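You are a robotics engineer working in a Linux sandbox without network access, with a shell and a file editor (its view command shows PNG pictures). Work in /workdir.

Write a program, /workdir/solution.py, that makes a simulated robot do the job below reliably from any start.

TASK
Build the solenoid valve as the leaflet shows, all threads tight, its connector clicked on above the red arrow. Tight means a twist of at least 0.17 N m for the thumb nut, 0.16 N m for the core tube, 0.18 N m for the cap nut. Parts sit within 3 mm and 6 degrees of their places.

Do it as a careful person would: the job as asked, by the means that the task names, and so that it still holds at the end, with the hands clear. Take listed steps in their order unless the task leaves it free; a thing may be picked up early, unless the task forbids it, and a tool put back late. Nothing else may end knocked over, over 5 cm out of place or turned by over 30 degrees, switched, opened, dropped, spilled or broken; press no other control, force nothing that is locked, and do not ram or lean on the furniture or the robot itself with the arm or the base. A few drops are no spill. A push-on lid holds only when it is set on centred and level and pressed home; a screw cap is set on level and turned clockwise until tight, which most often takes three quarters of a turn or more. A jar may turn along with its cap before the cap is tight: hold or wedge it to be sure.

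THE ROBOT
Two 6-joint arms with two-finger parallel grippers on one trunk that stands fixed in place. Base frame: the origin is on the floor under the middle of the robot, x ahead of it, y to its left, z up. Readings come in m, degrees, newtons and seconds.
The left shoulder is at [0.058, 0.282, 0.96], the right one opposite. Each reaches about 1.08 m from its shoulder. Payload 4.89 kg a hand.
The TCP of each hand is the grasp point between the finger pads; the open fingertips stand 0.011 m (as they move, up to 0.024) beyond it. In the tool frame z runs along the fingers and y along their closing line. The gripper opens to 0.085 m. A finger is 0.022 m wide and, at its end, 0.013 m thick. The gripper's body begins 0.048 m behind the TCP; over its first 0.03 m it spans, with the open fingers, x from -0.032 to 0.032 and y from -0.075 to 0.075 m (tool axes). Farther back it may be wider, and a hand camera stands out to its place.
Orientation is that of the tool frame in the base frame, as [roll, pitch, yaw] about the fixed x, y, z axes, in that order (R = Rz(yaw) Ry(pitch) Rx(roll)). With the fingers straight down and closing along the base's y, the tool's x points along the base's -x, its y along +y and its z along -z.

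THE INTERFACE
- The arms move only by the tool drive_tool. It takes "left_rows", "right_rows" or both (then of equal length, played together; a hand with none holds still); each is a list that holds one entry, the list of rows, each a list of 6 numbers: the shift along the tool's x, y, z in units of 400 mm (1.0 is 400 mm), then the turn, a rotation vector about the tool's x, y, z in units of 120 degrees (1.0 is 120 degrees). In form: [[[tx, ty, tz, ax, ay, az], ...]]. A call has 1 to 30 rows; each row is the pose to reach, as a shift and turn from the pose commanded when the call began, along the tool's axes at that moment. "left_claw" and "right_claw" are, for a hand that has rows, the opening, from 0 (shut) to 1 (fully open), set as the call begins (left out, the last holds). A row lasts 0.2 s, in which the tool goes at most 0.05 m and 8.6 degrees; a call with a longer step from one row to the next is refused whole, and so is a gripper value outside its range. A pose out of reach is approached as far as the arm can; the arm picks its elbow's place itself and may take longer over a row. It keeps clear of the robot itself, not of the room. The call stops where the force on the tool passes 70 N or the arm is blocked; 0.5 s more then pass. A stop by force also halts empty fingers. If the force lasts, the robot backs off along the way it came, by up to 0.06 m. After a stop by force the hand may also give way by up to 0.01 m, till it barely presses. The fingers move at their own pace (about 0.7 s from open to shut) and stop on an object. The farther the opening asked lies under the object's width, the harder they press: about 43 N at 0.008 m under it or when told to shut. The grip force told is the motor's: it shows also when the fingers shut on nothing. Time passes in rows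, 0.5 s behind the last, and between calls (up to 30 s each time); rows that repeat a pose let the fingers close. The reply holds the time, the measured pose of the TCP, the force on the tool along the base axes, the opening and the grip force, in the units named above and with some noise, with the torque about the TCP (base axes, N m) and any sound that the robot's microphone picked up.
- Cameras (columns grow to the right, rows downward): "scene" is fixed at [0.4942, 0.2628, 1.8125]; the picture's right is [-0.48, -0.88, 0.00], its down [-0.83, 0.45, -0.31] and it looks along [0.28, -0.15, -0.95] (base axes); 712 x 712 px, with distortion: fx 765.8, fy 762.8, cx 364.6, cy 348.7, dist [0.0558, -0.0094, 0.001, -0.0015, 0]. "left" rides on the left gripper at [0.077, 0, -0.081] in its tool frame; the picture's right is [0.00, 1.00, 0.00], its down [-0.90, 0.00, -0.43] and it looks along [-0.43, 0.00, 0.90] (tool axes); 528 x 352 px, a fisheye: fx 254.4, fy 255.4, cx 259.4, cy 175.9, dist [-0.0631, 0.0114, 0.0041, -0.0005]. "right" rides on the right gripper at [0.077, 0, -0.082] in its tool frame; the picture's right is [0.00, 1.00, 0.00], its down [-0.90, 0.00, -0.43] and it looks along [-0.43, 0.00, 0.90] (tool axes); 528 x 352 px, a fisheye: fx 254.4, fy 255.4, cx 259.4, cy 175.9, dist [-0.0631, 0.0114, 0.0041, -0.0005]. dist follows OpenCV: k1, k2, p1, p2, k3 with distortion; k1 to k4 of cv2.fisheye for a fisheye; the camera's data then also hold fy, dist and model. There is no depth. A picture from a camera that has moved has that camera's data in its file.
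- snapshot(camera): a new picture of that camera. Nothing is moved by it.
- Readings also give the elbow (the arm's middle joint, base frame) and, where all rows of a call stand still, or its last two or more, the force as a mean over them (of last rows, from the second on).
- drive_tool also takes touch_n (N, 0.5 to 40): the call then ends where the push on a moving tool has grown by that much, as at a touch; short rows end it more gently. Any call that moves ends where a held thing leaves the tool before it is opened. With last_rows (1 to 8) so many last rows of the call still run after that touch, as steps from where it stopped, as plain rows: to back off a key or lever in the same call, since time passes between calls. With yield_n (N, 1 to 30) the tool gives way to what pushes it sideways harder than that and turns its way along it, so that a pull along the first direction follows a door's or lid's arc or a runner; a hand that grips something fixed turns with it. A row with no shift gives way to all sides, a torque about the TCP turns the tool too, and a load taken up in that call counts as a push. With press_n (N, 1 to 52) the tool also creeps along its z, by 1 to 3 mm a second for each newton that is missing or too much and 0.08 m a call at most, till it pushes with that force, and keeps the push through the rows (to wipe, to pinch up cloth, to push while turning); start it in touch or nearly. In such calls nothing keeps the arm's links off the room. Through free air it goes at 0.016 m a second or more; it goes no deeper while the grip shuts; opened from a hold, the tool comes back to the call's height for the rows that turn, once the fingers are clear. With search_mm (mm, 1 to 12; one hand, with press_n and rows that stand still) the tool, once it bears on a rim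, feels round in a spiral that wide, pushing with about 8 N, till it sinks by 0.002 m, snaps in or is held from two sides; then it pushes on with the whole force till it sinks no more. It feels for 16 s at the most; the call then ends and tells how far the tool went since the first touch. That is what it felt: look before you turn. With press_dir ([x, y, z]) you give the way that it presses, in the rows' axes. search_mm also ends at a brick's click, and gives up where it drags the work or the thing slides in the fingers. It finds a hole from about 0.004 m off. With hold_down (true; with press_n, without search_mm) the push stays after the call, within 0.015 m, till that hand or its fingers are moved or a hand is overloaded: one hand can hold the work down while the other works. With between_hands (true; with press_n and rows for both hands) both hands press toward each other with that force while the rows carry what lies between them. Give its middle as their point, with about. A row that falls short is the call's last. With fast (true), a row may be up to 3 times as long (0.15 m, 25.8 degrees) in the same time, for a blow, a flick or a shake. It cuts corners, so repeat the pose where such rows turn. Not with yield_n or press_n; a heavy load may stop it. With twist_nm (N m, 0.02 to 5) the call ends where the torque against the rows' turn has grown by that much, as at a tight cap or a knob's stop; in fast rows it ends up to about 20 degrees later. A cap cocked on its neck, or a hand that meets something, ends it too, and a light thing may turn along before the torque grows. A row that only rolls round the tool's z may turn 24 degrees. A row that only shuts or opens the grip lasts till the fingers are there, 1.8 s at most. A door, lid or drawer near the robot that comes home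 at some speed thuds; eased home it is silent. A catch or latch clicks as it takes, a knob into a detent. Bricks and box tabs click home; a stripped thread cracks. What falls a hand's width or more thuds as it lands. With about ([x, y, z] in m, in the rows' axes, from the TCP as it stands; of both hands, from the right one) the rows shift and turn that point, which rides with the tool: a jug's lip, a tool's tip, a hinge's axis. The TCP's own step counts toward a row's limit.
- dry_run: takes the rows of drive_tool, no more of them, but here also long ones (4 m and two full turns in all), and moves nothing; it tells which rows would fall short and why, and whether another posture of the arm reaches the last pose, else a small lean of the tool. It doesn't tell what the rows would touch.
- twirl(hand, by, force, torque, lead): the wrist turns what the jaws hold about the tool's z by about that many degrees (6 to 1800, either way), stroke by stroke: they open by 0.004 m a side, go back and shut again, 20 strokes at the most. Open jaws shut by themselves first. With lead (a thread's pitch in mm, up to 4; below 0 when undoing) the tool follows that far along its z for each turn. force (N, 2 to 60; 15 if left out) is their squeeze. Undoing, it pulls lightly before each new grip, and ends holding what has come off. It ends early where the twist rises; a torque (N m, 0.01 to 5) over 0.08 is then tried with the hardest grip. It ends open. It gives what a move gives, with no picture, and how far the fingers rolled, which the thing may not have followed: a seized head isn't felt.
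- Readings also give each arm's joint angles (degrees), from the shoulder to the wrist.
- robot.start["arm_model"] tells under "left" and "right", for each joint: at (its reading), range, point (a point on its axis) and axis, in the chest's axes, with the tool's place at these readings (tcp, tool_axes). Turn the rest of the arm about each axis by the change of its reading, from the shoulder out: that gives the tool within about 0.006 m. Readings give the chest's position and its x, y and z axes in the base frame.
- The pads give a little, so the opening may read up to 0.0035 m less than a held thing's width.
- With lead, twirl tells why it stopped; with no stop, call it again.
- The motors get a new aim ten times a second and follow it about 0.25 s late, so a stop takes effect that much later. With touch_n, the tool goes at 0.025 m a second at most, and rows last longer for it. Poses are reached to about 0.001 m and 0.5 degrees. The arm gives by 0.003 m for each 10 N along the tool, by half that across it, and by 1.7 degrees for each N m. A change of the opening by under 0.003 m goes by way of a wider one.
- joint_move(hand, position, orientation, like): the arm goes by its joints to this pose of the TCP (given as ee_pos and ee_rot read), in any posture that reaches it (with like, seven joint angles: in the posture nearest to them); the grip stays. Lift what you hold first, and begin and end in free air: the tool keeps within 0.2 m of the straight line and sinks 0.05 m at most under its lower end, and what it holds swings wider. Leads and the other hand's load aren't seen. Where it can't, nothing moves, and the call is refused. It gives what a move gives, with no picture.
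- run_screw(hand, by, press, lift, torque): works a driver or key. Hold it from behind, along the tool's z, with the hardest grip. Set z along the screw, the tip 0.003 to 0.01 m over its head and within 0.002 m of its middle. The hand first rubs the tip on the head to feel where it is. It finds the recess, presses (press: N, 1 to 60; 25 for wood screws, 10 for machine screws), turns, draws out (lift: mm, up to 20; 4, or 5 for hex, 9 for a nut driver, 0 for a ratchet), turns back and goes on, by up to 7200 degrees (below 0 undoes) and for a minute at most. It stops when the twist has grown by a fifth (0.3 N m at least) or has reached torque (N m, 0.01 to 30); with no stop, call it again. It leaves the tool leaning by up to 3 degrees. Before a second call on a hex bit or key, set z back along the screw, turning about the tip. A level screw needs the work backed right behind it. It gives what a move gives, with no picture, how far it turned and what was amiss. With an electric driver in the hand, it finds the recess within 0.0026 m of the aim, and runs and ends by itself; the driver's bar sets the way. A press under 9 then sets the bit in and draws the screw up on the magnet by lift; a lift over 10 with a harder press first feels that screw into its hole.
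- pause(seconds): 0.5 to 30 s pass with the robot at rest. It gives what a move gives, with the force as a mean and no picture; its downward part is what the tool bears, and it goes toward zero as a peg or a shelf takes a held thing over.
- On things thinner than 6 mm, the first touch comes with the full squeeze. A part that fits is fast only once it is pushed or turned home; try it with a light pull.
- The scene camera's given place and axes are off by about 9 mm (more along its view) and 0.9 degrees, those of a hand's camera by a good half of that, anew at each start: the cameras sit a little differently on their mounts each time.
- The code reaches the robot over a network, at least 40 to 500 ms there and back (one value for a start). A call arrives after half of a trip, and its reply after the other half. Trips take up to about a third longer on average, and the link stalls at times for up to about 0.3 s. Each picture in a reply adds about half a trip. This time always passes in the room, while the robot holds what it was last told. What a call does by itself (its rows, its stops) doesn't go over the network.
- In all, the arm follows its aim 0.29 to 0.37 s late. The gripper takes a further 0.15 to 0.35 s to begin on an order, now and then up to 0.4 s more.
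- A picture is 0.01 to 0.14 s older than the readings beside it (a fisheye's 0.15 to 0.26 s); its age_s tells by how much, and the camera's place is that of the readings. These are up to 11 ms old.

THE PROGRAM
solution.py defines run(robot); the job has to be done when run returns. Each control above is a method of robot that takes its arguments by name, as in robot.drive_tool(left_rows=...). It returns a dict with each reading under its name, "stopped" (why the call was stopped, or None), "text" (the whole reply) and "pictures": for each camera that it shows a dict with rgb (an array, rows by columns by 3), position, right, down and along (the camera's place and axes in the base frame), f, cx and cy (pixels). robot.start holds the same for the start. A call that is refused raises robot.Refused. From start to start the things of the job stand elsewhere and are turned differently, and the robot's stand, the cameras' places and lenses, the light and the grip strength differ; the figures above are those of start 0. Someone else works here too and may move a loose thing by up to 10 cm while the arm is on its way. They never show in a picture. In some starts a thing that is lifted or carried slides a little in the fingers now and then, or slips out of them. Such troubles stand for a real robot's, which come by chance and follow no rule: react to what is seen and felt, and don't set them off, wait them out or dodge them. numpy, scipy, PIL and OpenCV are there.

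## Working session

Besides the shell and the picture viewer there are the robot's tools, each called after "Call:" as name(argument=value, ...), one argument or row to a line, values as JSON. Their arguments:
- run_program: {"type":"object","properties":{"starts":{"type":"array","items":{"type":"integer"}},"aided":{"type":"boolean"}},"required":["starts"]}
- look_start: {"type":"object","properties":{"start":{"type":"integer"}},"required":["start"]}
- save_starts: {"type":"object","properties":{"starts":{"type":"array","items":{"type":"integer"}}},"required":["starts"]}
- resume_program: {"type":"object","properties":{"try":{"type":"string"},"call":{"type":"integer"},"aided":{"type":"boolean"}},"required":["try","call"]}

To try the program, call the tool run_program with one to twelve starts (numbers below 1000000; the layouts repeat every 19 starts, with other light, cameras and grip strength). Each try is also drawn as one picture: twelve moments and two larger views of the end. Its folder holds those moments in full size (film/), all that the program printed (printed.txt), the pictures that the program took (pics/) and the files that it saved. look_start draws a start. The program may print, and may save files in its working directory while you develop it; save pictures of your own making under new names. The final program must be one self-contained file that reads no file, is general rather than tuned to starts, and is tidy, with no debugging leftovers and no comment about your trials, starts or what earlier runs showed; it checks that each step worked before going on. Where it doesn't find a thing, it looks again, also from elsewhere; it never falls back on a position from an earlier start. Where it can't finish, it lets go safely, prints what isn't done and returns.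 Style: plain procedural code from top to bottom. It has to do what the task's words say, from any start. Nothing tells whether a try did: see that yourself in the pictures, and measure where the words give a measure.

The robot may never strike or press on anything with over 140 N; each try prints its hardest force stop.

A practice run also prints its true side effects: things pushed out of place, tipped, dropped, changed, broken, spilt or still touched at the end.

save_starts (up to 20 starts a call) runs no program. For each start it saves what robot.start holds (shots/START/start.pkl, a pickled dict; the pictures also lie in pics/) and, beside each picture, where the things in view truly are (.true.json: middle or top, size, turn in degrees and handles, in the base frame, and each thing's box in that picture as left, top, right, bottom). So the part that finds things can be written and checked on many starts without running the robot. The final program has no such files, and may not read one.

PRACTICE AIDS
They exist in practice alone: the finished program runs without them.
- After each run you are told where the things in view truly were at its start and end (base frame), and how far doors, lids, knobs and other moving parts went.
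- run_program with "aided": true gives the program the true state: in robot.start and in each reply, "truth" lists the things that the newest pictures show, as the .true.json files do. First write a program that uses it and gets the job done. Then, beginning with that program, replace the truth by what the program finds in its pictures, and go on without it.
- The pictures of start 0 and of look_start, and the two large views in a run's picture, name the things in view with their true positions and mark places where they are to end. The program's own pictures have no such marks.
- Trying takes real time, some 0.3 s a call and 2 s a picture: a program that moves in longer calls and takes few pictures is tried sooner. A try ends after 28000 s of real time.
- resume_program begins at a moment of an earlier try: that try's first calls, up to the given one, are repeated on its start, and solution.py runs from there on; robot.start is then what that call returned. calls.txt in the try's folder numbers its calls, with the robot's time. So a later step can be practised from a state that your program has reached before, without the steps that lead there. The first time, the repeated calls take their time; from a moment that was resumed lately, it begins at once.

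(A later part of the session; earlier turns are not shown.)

```bash
cd /workdir; cat src/c_motion.py src/d_survey.py
```

```text
# ---------------------------------------------------------------- moving a hand

class Trouble(Exception):
    """A step did not go as meant."""


def tool(hand):
    pose = frame(np.array(S.last[hand + '_ee_pos']) * 1000)
    pose[:3, :3] = Rotation.from_euler('xyz', S.last[hand + '_ee_rot'], degrees=True).as_matrix()
    return pose


def gap(hand):
    return S.last[hand + '_finger_gap'] * 1000


def force(hand):
    return np.array(S.last.get(hand + '_mean force') or S.last[hand + '_contact_force'])


def tool_at(stance):
    """A stance is x, y, z, yaw and lean. With yaw 0 the camera is on the robot's side and lean tips the fingers ahead."""
    return frame(stance[:3], (0, 0, stance[3])) @ frame(turn=(0, 180 - stance[4], 0))


def stance_of(hand):
    pose, joints = tool(hand), S.last[hand + '_joint angles']
    wound = (joints[6] - joints[0]) * (1 if hand == 'left' else -1)
    yaw = wound + wrap(math.degrees(math.atan2(-pose[0, 1], pose[1, 1])) - wound)
    return np.r_[pose[:3, 3], yaw, math.degrees(math.atan2(-pose[2, 0], -pose[2, 2]))]


def drive(hand, steps, opening=None, **stops):
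    """Plays poses given relative to the tool; tells why the call stopped early, if it did."""
    rows = [[*(T[:3, 3] / 400), *(Rotation.from_matrix(T[:3, :3]).as_rotvec(degrees=True) / 120)] for T in steps]
    order = {hand + '_rows': [np.round(rows, 7).tolist()]}
    if opening is not None:
        order[hand + '_claw'] = float(np.clip(opening / 85, 0, 1))
    S.last = S.robot.drive_tool(**order, **stops)
    S.snapped |= any(line.startswith('heard') and ('snap' in line or 'click' in line) for line in S.last['text'].split('\n'))
    return S.last['stopped']


def follow(hand, stances, opening=None, **stops):
    """Plays stances, one a row."""
    for first in range(0, len(stances), 28):
        back = inv(tool(hand))
        stopped = drive(hand, [back @ tool_at(stance) for stance in stances[first:first + 28]], opening, **stops)
        if stopped:
            raise Trouble(f'the {hand} hand was stopped: {stopped}')
    if 5 < norm(tool(hand)[:3, 3] - stances[-1][:3]) < 20:
        shift(hand, stances[-1][:3] - tool(hand)[:3, 3], 4, touch_n=8)
    if norm(tool(hand)[:3, 3] - stances[-1][:3]) > 8:
        raise Trouble(f'the {hand} hand fell short of its aim')


def shift(hand, way, pace=40, **stops):
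    """Shifts the tool along the base axes without turning it."""
    way = tool(hand)[:3, :3].T @ way
    count = int(np.clip(math.ceil(norm(way) / pace), 1, 29))
    return drive(hand, [frame(way * min(k + 1, count) / count) for k in range(count + 1)], **stops)


def set_fingers(hand, opening):
    drive(hand, [np.eye(4)] * 3, opening)


def centre(hand, point, goal, within):
    """Nudges the tool till a point of it stands over the goal. Single moves scatter, so the readings decide."""
    for attempt in range(10):
        pose = tool(hand)
        miss = np.r_[goal[:2] - apply(pose, point)[:2], 0]
        if norm(miss) < within * (1 + attempt / 10):
            return
        way, hop = pose[:3, :3].T @ miss * (1 if norm(miss) > 1.2 else 0.6), pose[2, :3] * 2.5
        drive(hand, [frame(way + hop), frame(way), frame(way)])


def look(hand):
    picture = S.robot.snapshot(camera=hand)['pictures'][hand]
    return make_view(hand, picture, tool(hand), gap(hand))


# ---------------------------------------------------------------- reach and room

CELL = 2
GROUND = np.stack(np.meshgrid(np.arange(300, 1400, CELL), np.arange(-900, 900, CELL), [0], indexing='ij'), -1)[:, :, 0]
MARGINS = (2, 4, 8, 12, 20)
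SIDE = {'left': 1, 'right': -1}
HUB = np.array([200, 0])    # toward here a hand gains reach and gets clear of the wall


def cells(points):
    index = np.rint((points[..., :2] - GROUND[0, 0, :2]) / CELL).astype(int)
    return index[..., 0].clip(0, GROUND.shape[0] - 1), index[..., 1].clip(0, GROUND.shape[1] - 1)


def heights(without=()):
    """A map of how high things stand on the bench. The clutter's outline is drawn wide; S.trim takes some of that off."""
    tops = -grown(-S.clutter, S.trim // CELL)
    for thing in S.things:
        if not any(thing is other for other in without):
            points = apply(thing.pose, cloud(shape_of(thing), 1.5))
            np.maximum.at(tops, cells(points), points[:, 2] - S.table)
    return tops


def terrain(without=()):
    """That map, widened by each of the margins."""
    tops = heights(without)
    return {margin: grown(tops, margin // CELL) for margin in MARGINS}


def bearing(hand, place):
    return math.degrees(math.atan2(*(place[:2] - S.shoulder[hand][:2])[::-1]))


def arm_at(hand, stance):
    """Places along the forearm and wrist at a stance, and how far the arm then stays within its limits."""
    axis = tool_at(stance)[:3, 2]
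    wrist = stance[:3] - 242 * axis
    ray = wrist - S.shoulder[hand]
    pan = bearing(hand, wrist) + SIDE[hand] * math.degrees(math.asin(min(1, 133 / norm(ray[:2]))))
    across = heading(pan + 90)
    out = np.cross(axis, across)
    knuckle = wrist - 100 * out / norm(out)
    arm = knuckle + SIDE[hand] * 133 * across - S.shoulder[hand]
    forearm = S.shoulder[hand] + np.outer((1, 0.87, 0.74), arm)
    spare = min(814 - norm(arm), norm(arm) - 260, 164 - abs(stance[3] - pan), forearm[0, 1] - 78 - S.wall,
                wrist[1] - 102 - S.wall, stance[1] - 107 - S.wall)
    return np.vstack([forearm, wrist, knuckle, knuckle - 25 * out, (knuckle + forearm[0]) / 2]), spare


def reaches(hand, stance, spare=0):
    return arm_at(hand, stance)[1] >= spare


def bulk(hand, stance, opening, load=None):
    """Points on the arm, the hand and what it holds, with their heights over the bench."""
    pose, joints = tool_at(stance), arm_at(hand, stance)[0]
    points = [apply(pose, cloud(hand_shape(opening), 7)), *(joints[:, None] + cloud((rod(42, -46, 0),), 14))]
    if load:
        points.append(apply(pose @ load.in_tool, cloud(shape_of(load), 5)))
    return np.vstack(points) - (0, 0, S.table)


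def room(hand, stance, opening, maps, load=None):
    """The widest margin that the hand keeps from all things at a stance; 0 if it doesn't fit or reach."""
    if not reaches(hand, stance):
        return 0
    points = bulk(hand, stance, opening, load)
    at = cells(points)
    return max([margin for margin in MARGINS if (maps[margin][at] - points[:, 2]).max() < 0.5 or
                not maps[margin][at].any()], default=0)


def slack(name):
    """How high a held part is kept over all things, for it may slide down in the fingers."""
    return 6 + min(20, max(prism[6] for prism in SHAPES[name]) - GRIPS[name][1])


def floors(hand, way, opening, maps, load):
    """How low the tool may pass at each stance of a way, with a wide, a middling and a narrow margin round things."""
    found = []
    for stance in way:
        height = min(stance[2], S.table + 130)
        points = bulk(hand, np.r_[stance[:2], height, stance[3:]], opening, load)
        at = cells(points)
        found.append([height + (maps[margin][at] - points[:, 2]).max() for margin in (12, 8, 4)])
    return np.transpose(found)


def route(hand, goal, opening, maps, load=None):
    """Stances that lead over all things to just above the goal, no higher than needed. None if there is no way.
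    A load is carried round things where that keeps it lower. Where need be, the hand draws back to turn."""
    start, best = stance_of(hand), (np.inf, None)
    lift, run, spare = slack(load.name) if load else 18, goal - start, min(0, arm_at(hand, start)[1] - 4)
    across = np.r_[-run[1], run[0], 0, 0, 0] / 100
    for pull in (0, 130, 260):
        for bend in (0, 12, -12, 24, -24, 40, -40) if load and not pull and apart(start, goal) > 80 else (0,):
            corners = np.array([start, start + run / 4 + bend * across, goal - run / 4 + bend * across, goal])
            if pull:
                corners[1:3] = [np.r_[s[:2] + pull * (HUB - s[:2]) / apart(HUB, s), s[2:]] for s in (start, goal)]
            way = resampled(corners * (1, 1, 0, 1, 1), 12, 6)
            way[:, 2] = np.linspace(start[2], goal[2], len(way))
            for tightness, floor in enumerate(floors(hand, way, opening, maps, load) + lift):
                floor = np.maximum(floor, np.r_[start[2], np.zeros(len(way) - 2), goal[2]] if load else way[:, 2])
                floor = np.minimum(np.maximum.accumulate(floor), np.maximum.accumulate(floor[::-1])[::-1])
                floor = (floor - 14 * abs(np.arange(len(way)) - np.arange(len(way))[:, None])).max(1)
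                path = np.c_[way[:, :2], floor, way[:, 3:]]
                cost = floor.max() + floor[-1] + floor.mean() + 90 * tightness + pull + abs(bend) / 4
                if cost < best[0] and all(reaches(hand, stance, spare) for stance in path):
                    best = cost, path
        if best[0] < 3 * max(start[2], goal[2]) + 340:
            break
    return best[1]


def resampled(corners, pace, turn):
    run = np.diff(corners, axis=0)
    rows = np.r_[0, np.cumsum(np.maximum(norm(run[:, :3]) / pace, norm(run[:, 3:]) / turn) + 1e-9)]
    at = np.linspace(0, rows[-1], math.ceil(rows[-1]) + 1)
    return np.array([np.interp(at, rows, column) for column in corners.T]).T


def travel(hand, goal, opening=85):
    """Takes a hand over all things to a stance, or to as little above it as is clear of them.
    From a dead end it first goes back the way it came."""
    other = HANDS[hand == 'left']
    if apart(tool(other)[:3, 3], parking(other)) > 30 and apart(goal, parking(hand)) > 30:
        travel(other, parking(other))
    load = S.held[hand]
    opening = gap(hand) if load else opening
    maps = terrain([load])
    path = route(hand, goal, max(opening, gap(hand)), maps, load)
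    if path is None and not load and hand in S.trail:
        follow(hand, resampled(np.vstack([stance_of(hand), S.trail.pop(hand)[::-1]]), 25, 7))
        path = route(hand, goal, max(opening, gap(hand)), maps)
    if path is None:
        raise Trouble(f'no free way for the {hand} hand')
    S.trail[hand] = path
    pace = 16 if load else 36
    rows = np.vstack([resampled(np.array([stance_of(hand), path[0]]), pace, 7), resampled(path, pace, 7.6), path[-1]])
    if load:
        follow(hand, rows[1:])
        check_grip(hand)
    else:
        if abs(opening - gap(hand)) > 3 and path[0, 2] > stance_of(hand)[2] + 3:
            shift(hand, (0, 0, path[0, 2] - stance_of(hand)[2]))
            rows = np.vstack([resampled(path, pace, 7.6), path[-1]])
        follow(hand, np.vstack([rows[1:], rows[-1]]), opening)


def parking(hand):
    return np.array([430, 380 * SIDE[hand], S.table + 240, 0, 0])


def check_grip(hand):
    if gap(hand) < S.held[hand].width - 3:
        name, S.held[hand] = S.held[hand].name, None
        raise Trouble(f'the {name} is not in the fingers')


# ---------------------------------------------------------------- finding the things

SURE = 0.35     # a likeness that leaves no doubt


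def new_thing(name, pose, extra=(), sure=True):
    return SimpleNamespace(name=name, pose=pose, extra=extra, sure=sure)


def shape_of(thing):
    """A thing's shape; the valve's grows with what is built on it."""
    return SHAPES[thing.name] + thing.extra


def middle_of(thing):
    return apply(thing.pose, cloud(SHAPES[thing.name], 3)).mean(0)


def is_round(prism):
    return prism[2] == prism[4]


@lru_cache(None)
def rest_poses(name):
    """The ways in which a part can lie on the bench, upright first."""
    points, poses = cloud(SHAPES[name], 1.0), [np.eye(4)]
    for spin in (0,) if is_round(SHAPES[name][0]) else (0, 90, 180, 270):
        profile = apply(frame(turn=(0, 0, spin)), points)[:, ::2]
        hull = cv2.convexHull(np.float32(profile))[:, 0]
        for a, b in zip(hull, np.roll(hull, -1, 0)):
            tilt = math.degrees(math.atan2(*(b - a)[::-1]))
            stable = norm(b - a) > 7.5 and 0.05 < (profile.mean(0) - a) @ (b - a) / norm(b - a) ** 2 < 0.95
            if stable and (20 < tilt < 175 or abs(tilt) > 175 and spin == 0 and name not in EITHER_WAY_UP):
                turned = frame(turn=(0, tilt, 0)) @ frame(turn=(0, 0, spin))
                lying = apply(turned, points)
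                poses.append(frame(-np.r_[lying.mean(0)[:2], lying[:, 2].min()]) @ turned)
    return poses


def set_aside(views, things):
    """Splits into patches what the views show besides the mat, the fingers and these things."""
    for view in views:
        known = sum((silhouette(view, shape_of(thing), thing.pose) for thing in things), np.zeros_like(view.mat))
        view.known = (grown(known, 3) > 0) | (view.fingers > 0)
        view.patches = cv2.connectedComponents(np.uint8(~view.known & (view.mat == 0)))[1]


def ground_cover(views, things):
    """For each cell of the bench: whether it is seen past these things, and whether it is seen to be bare."""
    set_aside(views, things)
    bare, seen, ground = 0, 0, np.float32(GROUND + (0, 0, S.table + 3))
    for view in views:
        uv, sighted = map(np.concatenate, zip(*(in_sight(view, strip) for strip in np.array_split(ground, 20))))
        ray = camera(view)[:3, 3] - ground
        weight = sighted * (ray[..., 2] / norm(ray)) ** 3 * (sample(np.uint8(view.known), uv, cv2.INTER_NEAREST) == 0)
        bare, seen = bare + weight * sample(view.mat, uv, cv2.INTER_NEAREST), seen + weight
    return seen > 0.06, (seen > 0.06) & (bare > 0.25 * seen)


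def lumps(seen, bare):
    """The middles and radii of the covered patches of the bench, leaving out its edges and the like."""
    covered = np.uint8(seen & ~bare & (abs(GROUND[..., 0] - 850) < 290) & (GROUND[..., 1] > S.wall + 72) & (GROUND[..., 1] < 600))
    lines = sum(cv2.morphologyEx(covered, cv2.MORPH_OPEN, np.ones(size)) for size in ((1, 141), (141, 1)))
    depth = cv2.distanceTransform(np.uint8(covered > lines), cv2.DIST_L2, 5) * CELL
    peaks, found = (depth == grown(depth, 4)) & (depth > 4.9), []
    for radius, place in sorted(zip(depth[peaks], GROUND[peaks].tolist()), reverse=True):
        if all(apart(place, other) > 1.3 * wide + 4 for other, wide in found):
            found.append((place, radius))
    return [(np.array(place) + (0, 0, S.table), radius) for place, radius in found]


def nearest(views, place, count):
    """The views that show a place best."""
    corners = place + np.array([(12, 0, 0), (-12, 0, 0), (0, 12, 0), (0, -12, 0), (0, 0, 25)])
    clear = [view for view in views if in_sight(view, corners)[1].all()]
    far = [norm(camera(view)[:3, 3] - place) for view in clear]
    return [clear[i] for i in np.argsort(far)[:count] if far[i] < min(far) + 170]


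def colour_of(view, mask):
    """How much redder, bluer and brighter than the mat round it a part of a picture is."""
    x, y, width, height = cv2.boundingRect(mask)
    crop = np.s_[max(y - 20, 0):y + height + 20, max(x - 20, 0):x + width + 20]
    core, mat, rgb = cv2.erode(mask[crop], np.ones((3, 3))) > 0, view.mat[crop] > 0, view.rgb[crop]
    if not (core.any() and mat.any()):
        return np.zeros(3)
< truncated lines 332-381 >
...idth + 20]
            beyond = np.isin(view.patches[crop], labels[labels > 0]) > grown(mask[crop], 3)
            fills.append((labels > 0).sum() / (len(labels) + beyond.sum()))
            showing.append(view)
    if not fills:
        return 0.0
    fill = np.mean(sorted(fills)[len(fills) // 3:]) * len(fills) / len(views)
    return support(views, shape, pose) * fill * looks_fit(showing, name, shape, pose)


def turns(shape, pose):
    """Whether it shows when a shape in this pose is turned on the bench."""
    return not is_round(shape[0]) or 5 < tilt_of(pose) < 175


def placings(views, shape, place, rest, reach):
    """The rough poses near a place in which a shape that rests this way fits the views' edges best."""
    yaws = range(0, 360, 6 if shape[0][2] > 50 else 15) if turns(shape, rest) else (0,)
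    poses, scores = zip(*(slide(views[:2 if any(yaws) else None], shape, frame(place, (0, 0, yaw)) @ rest, reach,
                                max(1.5, reach / 12)) for yaw in yaws))
    return [poses[i] for i in np.argsort(scores)[::-1] if scores[i] >= max(scores[i - 1], scores[(i + 1) % len(yaws)])][:3]


def refined(views, shape, pose):
    return fit(views, shape, slide(views, shape, pose, 4)[0], (3, 3, 0, 0, 0, 8 * turns(shape, pose)), (3, 2, 1.5, 1))


def weigh(views, name, place, rests, reach):
    """A part's best pose near a place in close views, and the weight of all the edges that speak for it."""
    shape = SHAPES[name]
    poses = [refined(views, shape, pose) for rest in rests for pose in placings(views, shape, place, rest, reach)]
    weights = [(edge_scores(views, shape, pose) - 0.2).sum() * (1 if tilt_of(pose) < 5 else 0.8) for pose in poses]
    pose = poses[np.argmax(weights)]
    return pose, max(weights) * looks_fit(views, name, shape, pose)


def identify(views, name, place, reach, may_lie):
    """The pose in which close views show a part near a place; None if they show nothing there, or another thing."""
    shape = SHAPES[name]
    pose, weight = weigh(views, name, place, rest_poses(name)[:None if may_lie else 1], reach)
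    rivals = [weigh(views, other, place, [np.eye(4)], reach)[1]
              for other in could_be(views, place, {'block', *(step.name for step in STEPS[S.done:])} - {name})]
    note('examined', name, weight, support(views, shape, pose), looks_fit(views, name, shape, pose), np.array(rivals))
    if support(views, shape, pose) < (0.15 if 'spring' in name else 0.27) or looks_fit(views, name, shape, pose) < 0.25 or \
            max(rivals, default=0) > 1.25 * weight + 15:
        return None
    return fit(views, shape, pose, (2, 2, 0, 0, 0, 3 * turns(shape, pose)), (1, 0.7, 0.7))


def doubts(name, place):
    """One, and one more for each time that a hand has gone for this part at this place in vain."""
    return 1 + sum(name == other and apart(place, there) < 20 for other, there in S.tried)


def recognise(views, things, wanted, least):
    """Adds to the things those wanted parts that seem to stand on the bench, the likeliest first."""
    offers = []
    for place, radius in lumps(*ground_cover(views, things)) if wanted else ():
        chosen = nearest(views, place, 4)
        for name in could_be(chosen, place, set(wanted)):
            shape = SHAPES[name] + (S.valve.extra if name == 'valve body' else ())
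            wide, long = (max(pick(prism[2:4]) for prism in SHAPES[name]) for pick in (min, max))
            for pose in placings(chosen, shape, place, np.eye(4), long - wide + 14) if wide / 2 < radius < wide + 16 else ():
                if likeness(chosen, name, shape, pose) > 0.02:
                    pose = refined(chosen, shape, pose)
                    offers.append((likeness(chosen, name, shape, pose) / doubts(name, place), pose, name))
    for score, pose, name in sorted(offers, key=lambda offer: -offer[0]):
        thing = new_thing(name, pose, S.valve.extra if name == 'valve body' else (), score > SURE)
        if score > least and name in wanted and all(apart(middle_of(thing), middle_of(other)) > 18 for other in things):
            wanted.remove(name)
            things.append(thing)
            note('seen', name, round(score, 2), pose[:3, 3], round(yaw_of(pose)), round(tilt_of(pose)))


def clutter_of(seen, bare, things):
    """How high to take all else on the bench to be: like the leaflet, it rises behind its front edge.
    A patch that only hugs a known thing is that thing's shadow."""
    beside = np.zeros_like(bare)
    for thing in things:
        points = apply(thing.pose, cloud(shape_of(thing), 2))
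        covered = np.zeros(bare.shape, np.uint8)
        covered[cells(points)] = 1
        beside |= cv2.distanceTransform(1 - covered, cv2.DIST_L2, 5) * CELL < 16 + 0.3 * np.ptp(points[:, 2])
    unknown = np.uint8(~bare & (seen | (grown(np.uint8(beside), 8) == 0)) & np.maximum.accumulate(bare, 0))
    patches = cv2.connectedComponents(cv2.morphologyEx(unknown, cv2.MORPH_OPEN, np.ones((4, 4))))[1]
    unknown = np.isin(patches, patches[(patches > 0) & ~beside])
    rows = np.arange(len(GROUND))[:, None]
    depth = (rows - np.maximum.accumulate(np.where(unknown, 0, rows), 0)) * CELL
    return np.float32(unknown * np.minimum(15 + 1.9 * depth, np.where(GROUND[..., 0] > 850, 280, 45)))


def sweep(hand, number):
    """Pictures of a hand's half of the bench; each sweep looks from other places."""
    side, aside, height = SIDE[hand], (0, 70, -50)[number % 3], S.table + (160, 140, 180)[number % 3]
    end = 520 if hand == 'left' else -S.wall - 200
    plan = [(660, y, 90) for y in np.linspace(end, 30, 4)] + [(850, y, -90) for y in np.linspace(100, end - 40, 3)]
    return [view_from(hand, (x, side * (y + aside), height, side * (yaw - aside / 2), 0)) for x, y, yaw in plan]


def view_from(hand, stance):
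    """A picture from a stance, or from as near to it as the arm gets freely."""
    stance, maps = np.array(stance, float), terrain()
    for _ in range(60):
        raised = stance + (0, 0, 40, 0, 0)
        if reaches(hand, raised, 4) and room(hand, raised, 85, maps) >= 12:
            break
        way, facing = (480, 270 * SIDE[hand]) - stance[:2], bearing(hand, stance) + 11 * SIDE[hand]
        stance[:3] += (*12 * way / norm(way), 6 * (stance[2] < S.table + 260))
        stance[3] = np.clip(stance[3], facing - 150, facing + 150)
    travel(hand, stance)
    return look(hand)


def find_wall():
    """A wall stands just beyond the bench's right end, which shows as a long straight edge."""
    ys, borne, count = np.arange(-850, -450, 1.5), 0, 8
    lines = np.stack(np.meshgrid(np.arange(630, 1000, 5.0), ys, [S.table]), -1)[:, :, 0]
    for x, height in ((740, 230), (780, 150), (680, 190)):
        view = view_from('right', (x, -320, S.table + height, 0, 0))
        uv, sighted = in_sight(view, lines)
        along = np.gradient(uv, axis=1)
        double = 2 * np.arctan2(along[..., 0], -along[..., 1])
        borne += ((sample(view.field, uv) * np.dstack([np.cos(double), np.sin(double)])).sum(2) * sighted).sum(1)
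        count += sighted.sum(1)
        score = borne / count
        end = ys[score.argmax()]
        note('wall', end, score.max(), score[abs(ys - end) > 12].max())
        if score.max() > 0.1 + 1.3 * score[abs(ys - end) > 12].max():
            S.wall = end - 55
            return
    raise Trouble('the end of the bench is not to be seen')


def find_valve(views):
    """Looks for the valve in the views, and tells whether it is there. Its arrow is taken to face as before."""
    found = []
    recognise(views, found, ['valve body'], 0.28)
    if found:
        turned = S.valve.pose is not None and abs(wrap(yaw_of(found[0].pose) - yaw_of(S.valve.pose))) > 90
        S.valve.pose, S.sighted = found[0].pose @ frame(turn=(0, 0, 180 * turned)), {}
    return bool(found)


def leads(name):
    """The patches of the last sweep that no sure thing explains, the likeliest to be this part first."""
    offers, places, reach = [], [], 8 + np.ptp(cloud(SHAPES[name], 3), axis=0).max() / 3.5
    for place, radius in lumps(*ground_cover(S.swept, [thing for thing in S.as_swept if thing.sure])):
        views = nearest(S.swept, place, 3)
        if radius < 35 and views:
            pose, weight = weigh(views, name, place, rest_poses(name), reach)
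            offers.append((weight / math.sqrt(len(views)) / doubts(name, place), middle_of(new_thing(name, pose))))
    for _, place in sorted(offers, key=lambda offer: -offer[0]):
        if place[0] > 610 and all(apart(place, other) > 20 for other in places):
            places.append(np.r_[place[:2], S.table])
    return places


def search(name):
    """Looks closely at the likeliest places for a part, till one clearly shows it or all have been seen."""
    found = []
    for place in leads(name)[:5]:
        close = views_round(HANDS[int(place[1] < 0)], place)
        set_aside(close, [thing for thing in S.things if thing.sure])
        part = new_thing(name, identify(close, name, place, 20, True))
        note('searched', name, place, part.pose is not None)
        if part.pose is not None and could_be(close, np.r_[middle_of(part)[:2], S.table], [name]):
            score = support(close, SHAPES[name], part.pose) * looks_fit(close, name, SHAPES[name], part.pose)
            note('scored', score, doubts(name, place))
            if score > 0.2:
                found.append((score / doubts(name, place) ** 0.3, part, close))
                if found[-1][0] > 0.33:
                    break
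    if found:
        _, part, close = max(found, key=lambda f: f[0])
        S.things, S.as_swept = ([part] + [thing for thing in things if thing.sure or thing.name != name and
                                          apart(middle_of(thing), middle_of(part)) > 14] for things in (S.things, S.as_swept))
        S.clutter = clutter_of(*ground_cover(S.swept + close, S.as_swept), S.as_swept)


def survey():
    """Finds the valve and all parts that are still to be built, and maps what else stands on the bench."""
    if S.wall == GROUND[0, 0, 1]:
        find_wall()
    views = [view for hand in HANDS for view in sweep(hand, S.sweeps)]
    S.sweeps += 1
    half = len(views) // 2
    if not (find_valve(views) if S.calibrated else find_valve(views[:half]) or find_valve(views[half:])):
        raise Trouble('the valve body is not to be seen')
    S.things, wanted = [S.valve], ['block'] + [step.name for step in STEPS[S.done:]]
    if not S.calibrated:
        S.clutter = np.maximum(clutter_of(*ground_cover(views, S.things), S.things), 80)
        calibrate()
    for least in (SURE, SURE, 0.16):
        recognise(views, S.things, wanted, least)
    S.clutter = clutter_of(*ground_cover(views, S.things), S.things)
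    S.swept, S.as_swept = views, [copy(thing) for thing in S.things]


def arrow_side(views, pose):
    """1 if the red arrow shows on the -y side of this pose of the valve, -1 if on the other, 0 if on neither."""
    patch, counts = np.array([(x, y, 7.5) for x in range(-12, 13) for y in range(-47, -29)]), [0, 0]
    for view in views:
        for side in (0, 1):
            uv, sighted = in_sight(view, apply(pose @ frame(turn=(0, 0, 180 * side)), patch))
            tints = tint(sample(view.rgb, uv[None])[0])
            counts[side] += (sighted & (tints[:, 0] > 0.55) & (tints[:, 0] + tints[:, 1] > 0.35)).sum()
    note('arrow', *counts)
    return int(counts[0] > 3 * counts[1] + 30) - int(counts[1] > 3 * counts[0] + 30)


def views_of(hand, place, plan):
    """Pictures from stances given as distance ahead and aside, height, yaw and lean, as the arm faces a place."""
    facing = bearing(hand, place) + 9 * SIDE[hand]
    return [view_from(hand, (*(place + ahead * heading(facing) + aside * heading(facing + 90) + (0, 0, height)),
                             facing + yaw, lean)) for ahead, aside, height, yaw, lean in plan]


def views_round(hand, place):
    """Close pictures of a place on the bench, from above and from either side."""
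    return views_of(hand, place, ((77, 0, 80, 0, 0), (0, 20, 75, -90, 0), (0, -20, 75, 90, 0)))


def seat_camera(views, pose):
    """Fits a hand camera's seat and the valve body's pose to views of the body; gives that pose."""
    shape, hand, mount_give, tries = SHAPES['valve body'], views[0].hand, (4, 4, 4, 0.5, 0.5, 0.5), []
    for seat in [(x, y, 0) for x in (-7, 0, 7) for y in (-7, 0, 7)]:
        S.mount[hand] = frame(seat)
        tried = slide(views[1::2], shape, pose, 20, 2)[0]
        tried = fit(views[1::2], shape, tried, (9, 9, 0, 0, 0, 3), (6, 4, 3, 2), mount_give=mount_give)
        tries.append((support(views[1::2], shape, tried), S.mount[hand], tried))
    _, S.mount[hand], pose = max(tries, key=lambda t: t[0])
    pose = fit(views, shape, pose, (9, 9, 0, 0, 0, 3), (4, 3, 2, 1.5), mount_give=mount_give)
    return fit(views, shape, pose, (3, 3, 1, 0, 0, 1), (2, 1.5, 1, 1, 0.7, 0.7, 0.7), mount_give=mount_give)


def calibrate():
    """Finds from pictures of the valve body how each camera really sits on its hand, and where the arrow is."""
    for hand in HANDS:
        views = views_of(hand, S.valve.pose[:3, 3],
                         ((-30, 0, 110, 0, 35), (0, -60, 110, -20, 0), (0, 0, 100, -45, 0), (0, 0, 100, -135, 0),
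                          (-60, 0, 150, -155, 0), (0, 60, 110, 20, 0), (0, 0, 100, 45, 0), (0, 0, 100, 135, 0)))
        pose = seat_camera(views, frame((0, 0, S.table - S.valve.pose[2, 3])) @ S.valve.pose)
        scores = [support([view], SHAPES['valve body'], pose) for view in views]
        note('calibrated', hand, pose[:3, 3], yaw_of(pose), S.mount[hand][:3, 3], np.array(scores), Rotation.from_matrix(S.mount[hand][:3, :3]).as_rotvec(degrees=True))
        if min(scores) < max(0.35, 0.7 * np.median(scores)):
            S.mount[hand] = np.eye(4)
            raise Trouble('the pictures of the valve body disagree')
        side = arrow_side(views, pose)
        if not side:
            raise Trouble('the red arrow is not to be seen')
        S.valve.pose = S.sighted[hand] = pose @ frame(turn=(0, 0, 90 - 90 * side))
        S.level[hand] = pose[2, 3]
    S.calibrated = True


def sight_valve(hand):
    """The valve's pose as this arm's own readings have it."""
    if hand not in S.sighted:
        shape, pose = shape_of(S.valve), S.valve.pose.copy()
        pose[2, 3] = S.level[hand]
        views = views_of(hand, pose[:3, 3], [(0, 0, 100, yaw, 0) for yaw in (-135, -45, 45, 135)])
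        pose = fit(views, shape, slide(views, shape, pose, 12, 1.5)[0], (3, 3, 0, 0, 0, 4), (4, 3, 2, 1.5, 1, 0.7, 0.7))
        note('sighted', hand, pose[:3, 3], yaw_of(pose), support(views, shape, pose))
        if support(views, shape, pose) < 0.4:
            raise Trouble('the valve is not where it was')
        if arrow_side(views, pose) < 0:
            S.valve.pose = pose @ frame(turn=(0, 0, 180))
            raise Trouble('the valve has been turned round')
        S.valve.pose = S.sighted[hand] = pose
    return S.sighted[hand]
```

```bash
cd /workdir; cat src/e_hold.py
```

```text
# ---------------------------------------------------------------- taking and setting down

def grip_prism(part):
    return SHAPES[part.name][GRIPS[part.name][0] if tilt_of(part.pose) < 15 else 0]


def grip_axis(part):
    """Which of its axes, x or y, the fingers close along on a square part."""
    axis = int(part.name in ('valve body', 'bonnet'))
    return axis if abs(part.pose[2, axis]) < 0.2 else 1 - axis


def grip_width(part):
    return 2 * grip_prism(part)[2 + grip_axis(part)]


def grip_yaws(part):
    """The tool's yaws at which the fingers close squarely on a part."""
    axis = part.pose[:3, 2]
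    if not is_round(grip_prism(part)):
        across = part.pose[:3, grip_axis(part)]
    elif abs(axis[2]) < 0.97:
        across = np.cross(axis, (0, 0, 1))
    else:
        return np.arange(-220, 221, 10)
    return math.degrees(math.atan2(across[1], across[0])) + np.arange(-450, 451, 180) if abs(across[2]) < 0.2 else []


def grip_at(part, yaw, lean, turn=0):
    """The best stance of this yaw and lean to hold a part, and how good a hold it is. With turn, the part is to be
    set down with the tool leaning so much more: fingertips that then stand out below it make it fall that far."""
    prism, tip = grip_prism(part), tip_reach(grip_width(part))
    axes = tool_at((0, 0, 0, yaw, lean))[:3, :3]
    corners = np.array([(-11, 0, tip), (11, 0, tip)]) @ axes.T
    points = apply(part.pose, cloud(SHAPES[part.name], 3))
    lowest = points[:, 2].min() + (GRIPS[part.name][1] if tilt_of(part.pose) < 15 else 1.8)
    line = apply(part.pose, np.outer(np.arange(prism[5], prism[6], 0.5), (0, 0, 1)))
    places = np.r_[line.mean(0)[:2], lowest - corners[:, 2].min()] + np.outer(np.arange(-50, 51), heading(yaw))

    def on_pads(points, edge):
        local = (points - places[:, None]) @ axes
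        return (abs(local[..., 0]) < 11 + edge) & (local[..., 2] < tip + edge) & (local[..., 2] > tip - 37), local
    touching, local = on_pads(line, -0.5)
    worth = np.minimum(touching.sum(1) / 2, 9) - 0.2 * abs((local[..., 0] * touching).sum(1) / (touching.sum(1) + 1e-6))
    worth -= 0.3 * np.maximum(abs(np.arange(-50, 51) + tip * math.sin(math.radians(lean))) - 12, 0)
    wider = abs((points - line[0]) @ axes[:, 1]) > grip_width(part) / 2 + 1.2
    worth[on_pads(points[wider], 0)[0].any(1)] = -99
    if turn:
        up = axes @ tool_at((0, 0, 0, yaw, lean + turn))[2, :3]
        worth -= 0.7 * np.maximum((points @ up).min() + 1.8 - ((places[:, None] + corners) @ up).min(1), 0)
    return np.r_[places[worth.argmax()], yaw, lean], worth.max()


def opening_for(part):
    return grip_width(part) + 11


def has_left(view, thing):
    """Whether a view shows bare mat where a thing near it should be."""
    mask = silhouette(view, shape_of(thing), thing.pose) > view.fingers
    return in_sight(view, middle_of(thing))[1] and mask.sum() > 200 and view.mat[mask].mean() > 0.8 and \
        support([view], shape_of(thing), thing.pose) < 0.1


def examine(hand, part, stance):
    """Looks closely at a part, at last from over a stance, to make sure of what it is and to learn just how it lies.
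    After a mishap it may have fallen over, and so is seen from all round."""
    place, wary = np.r_[middle_of(part)[:2], S.level[hand]], S.sweeps > 1 or tilt_of(part.pose) > 15
    over = stance + (0, 0, max(prism[6] for prism in SHAPES[part.name]) / 2 + 12, 0, 0)
    above = over + np.r_[77 * heading(stance[3]), 0, 0]
    if stance[4] or room(hand, above + (0, 0, 40, 0, 0), 85, terrain()) < 8:
        above = over + np.r_[-45 * heading(bearing(hand, stance)), 0, 0] + (0, 0, 20, 0, 0)
    views = views_round(hand, place) if wary else [view_from(hand, above)]
    travel(hand, over, min(85, opening_for(part) + (25 if room(hand, over, opening_for(part) + 25, terrain([part])) else 0)))
    views.append(look(hand))
    others = [thing for thing in S.things if thing is not part]
    for thing in others if not S.troubles else ():
        if any(has_left(view, thing) for view in views):
            raise Trouble(f'the {thing.name} is not where it was')
    set_aside(views, others)
    pose = identify(views, part.name, place, 12, wary)
    if pose is None or has_left(views[-1], new_thing(part.name, pose)):
        raise Trouble(f'the {part.name} is not where it seemed to be')
    part.pose = pose
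    note('found', part.name, part.pose[:3, 3], round(yaw_of(part.pose), 1), round(tilt_of(part.pose)))


def take(hand, part, stance):
    """Goes down round a part and grips it."""
    width = grip_width(part)
    travel(hand, stance + (0, 0, 6, 0, 0), opening_for(part))
    centre(hand, np.zeros(3), stance, 1.0)
    shift(hand, (0, 0, stance[2] - tool(hand)[2, 3]), 5, touch_n=5)
    if tool(hand)[2, 3] > stance[2] + 2.5:
        raise Trouble(f'the fingers met something at the {part.name}')
    set_fingers(hand, width - 9)
    part.in_tool, part.width = inv(tool(hand)) @ part.pose, gap(hand)
    part.in_tool[1, 3] = 0
    note('held', part.name, part.in_tool[:3, 3], gap(hand), S.last[hand + '_finger_force'])
    if not -3.5 < gap(hand) - width < 2.5:
        set_fingers(hand, opening_for(part))
        raise Trouble(f'the {part.name} is not gripped as meant')
    S.held[hand] = part


def let_go(hand):
    """Takes the weight off the fingers and opens them."""
    part, S.held[hand] = S.held[hand], None
    if force(hand)[2] > 3:
        shift(hand, (0, 0, 0.3 * force(hand)[2]))
    part.pose = tool(hand) @ part.in_tool
    set_fingers(hand, part.width + 9)


def free_spots(part, builders):
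    """Places with room for a part, the handiest first: near to it, and in good reach of an arm that can build it."""
    free = cv2.distanceTransform(np.uint8(heights([part]) == 0), cv2.DIST_L2, 5)[::10, ::10] * CELL
    spots = GROUND[::10, ::10] + (0, 0, S.table)
    long, wide = (max(prism[side] for prism in SHAPES[part.name]) for side in (2, 3))
    good = (free > wide + 22) & (spots[..., 0] > 650) & (abs(spots[..., 1]) < 450)
    good[good] = [any(reaches(hand, np.r_[spot + (0, 0, 90), 0, 0], 35) for hand in builders)
                  for spot in spots[good]]
    cost = norm(spots - middle_of(part)) - 6 * np.minimum(free, long + 55) + 3 * np.maximum(720 - spots[..., 0], 0)
    return spots[good][cost[good].argsort()]


def set_down_stances(hand, part, yaw_now, lean, spots, maps):
    """Stances of this lean that bring a held part down on one of the spots, the handiest first."""
    for least in (12, 4):
        for spot in spots[:150:3]:
            for yaw in yaw_now + np.array([0, 30, -30, 60, -60, 90, -90, 130, -130, 180, -180]):
                axes = tool_at((0, 0, 0, yaw, lean))
                points = apply(axes @ part.in_tool, cloud(SHAPES[part.name], 3))
                tips = apply(axes, np.array([(x, 0, tip_reach(part.width)) for x in (-11, 11)]))
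                sink = min(points[:, 2].min(), tips[:, 2].min() - 1.5)
                stance = np.r_[spot - np.r_[points.mean(0)[:2], sink], yaw, lean]
                if reaches(hand, stance + (0, 0, 20, 0, 0), 3) and \
                        room(hand, stance, part.width + 9, maps, part) >= least:
                    yield stance


def landing(name, pose):
    """The pose in which a part comes to rest when it is let go just over the bench."""
    points = cloud(SHAPES[name], 3)
    if tilt_of(pose) < 50:
        level = frame(turn=(0, 0, yaw_of(pose)))
        pose = frame(apply(pose, points).mean(0) - apply(level, points).mean(0)) @ level
    return frame((0, 0, S.table - apply(pose, points)[:, 2].min())) @ pose


def set_down(hand, stance):
    """Carries the held part to a stance and lets it go there, once the bench bears it."""
    part = S.held[hand]
    travel(hand, stance + (0, 0, 10, 0, 0))
    shift(hand, (0, 0, stance[2] - 1 - tool(hand)[2, 3]), 2, touch_n=4)
    check_grip(hand)
    note('set down', part.name, tool(hand)[2, 3] - stance[2])
    let_go(hand)
    part.pose = landing(part.name, part.pose)


def restagings(part, builders, maps):
    """Hands, grips and stances to set down at, that leave a part in a builder's reach and, if it can be, more upright."""
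    spots, tilt = free_spots(part, builders), tilt_of(part.pose)
    points = cloud(SHAPES[part.name], 3)
    tipping = math.degrees(math.atan2(points[points[:, 2] < 1, 0].max(), points[:, 2].mean()))
    goals = [] if tilt < 15 else [(0, 0), (tipping / 3, 2), (tipping * 0.6, 4)] + \
        [(tilt_of(rest), 12) for rest in rest_poses(part.name) if 15 < tilt_of(rest) < tilt - 25]
    offers = []
    for hand in HANDS:
        for yaw in grip_yaws(part)[::1 if tilt < 175 else 2]:
            ahead = math.degrees(math.atan2(part.pose[:3, 2] @ heading(yaw), part.pose[2, 2]))
            for turn, cost in [(0, 25)] + [(sign * (abs(ahead) - goal), cost) for goal, cost in goals
                                           for sign in ((1, -1) if tilt > 175 else (np.sign(ahead),))]:
                for lean in range(-66, 40, 6) if turn else (0, -15, -25, -35, -43, -50, -57, 15, 28):
                    if -67 < lean + turn < 40:
                        stance, worth = grip_at(part, yaw, lean, turn)
                        space = worth > 1.5 and room(hand, stance, opening_for(part), maps)
                        if space and reaches(hand, stance + (0, 0, 30, 0, 0)):
                            ease = 4 * (reaches(hand, stance, 12)) - abs(lean) / 15 - \
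                                abs(yaw - stance_of(hand)[3]) / 150
                            offers.append((worth + 3 * math.log(space) + ease - cost, hand, stance, turn))
    offers.sort(key=lambda offer: -offer[0])
    for _, hand, stance, turn in offers[:12] + [offer for offer in offers[12:] if not offer[3]][:4]:
        part.in_tool, part.width = inv(tool_at(stance)) @ part.pose, grip_width(part)
        for goal in islice(set_down_stances(hand, part, stance[3], stance[4] + turn, spots, maps), 0, 60, 4):
            yield hand, stance, goal
```

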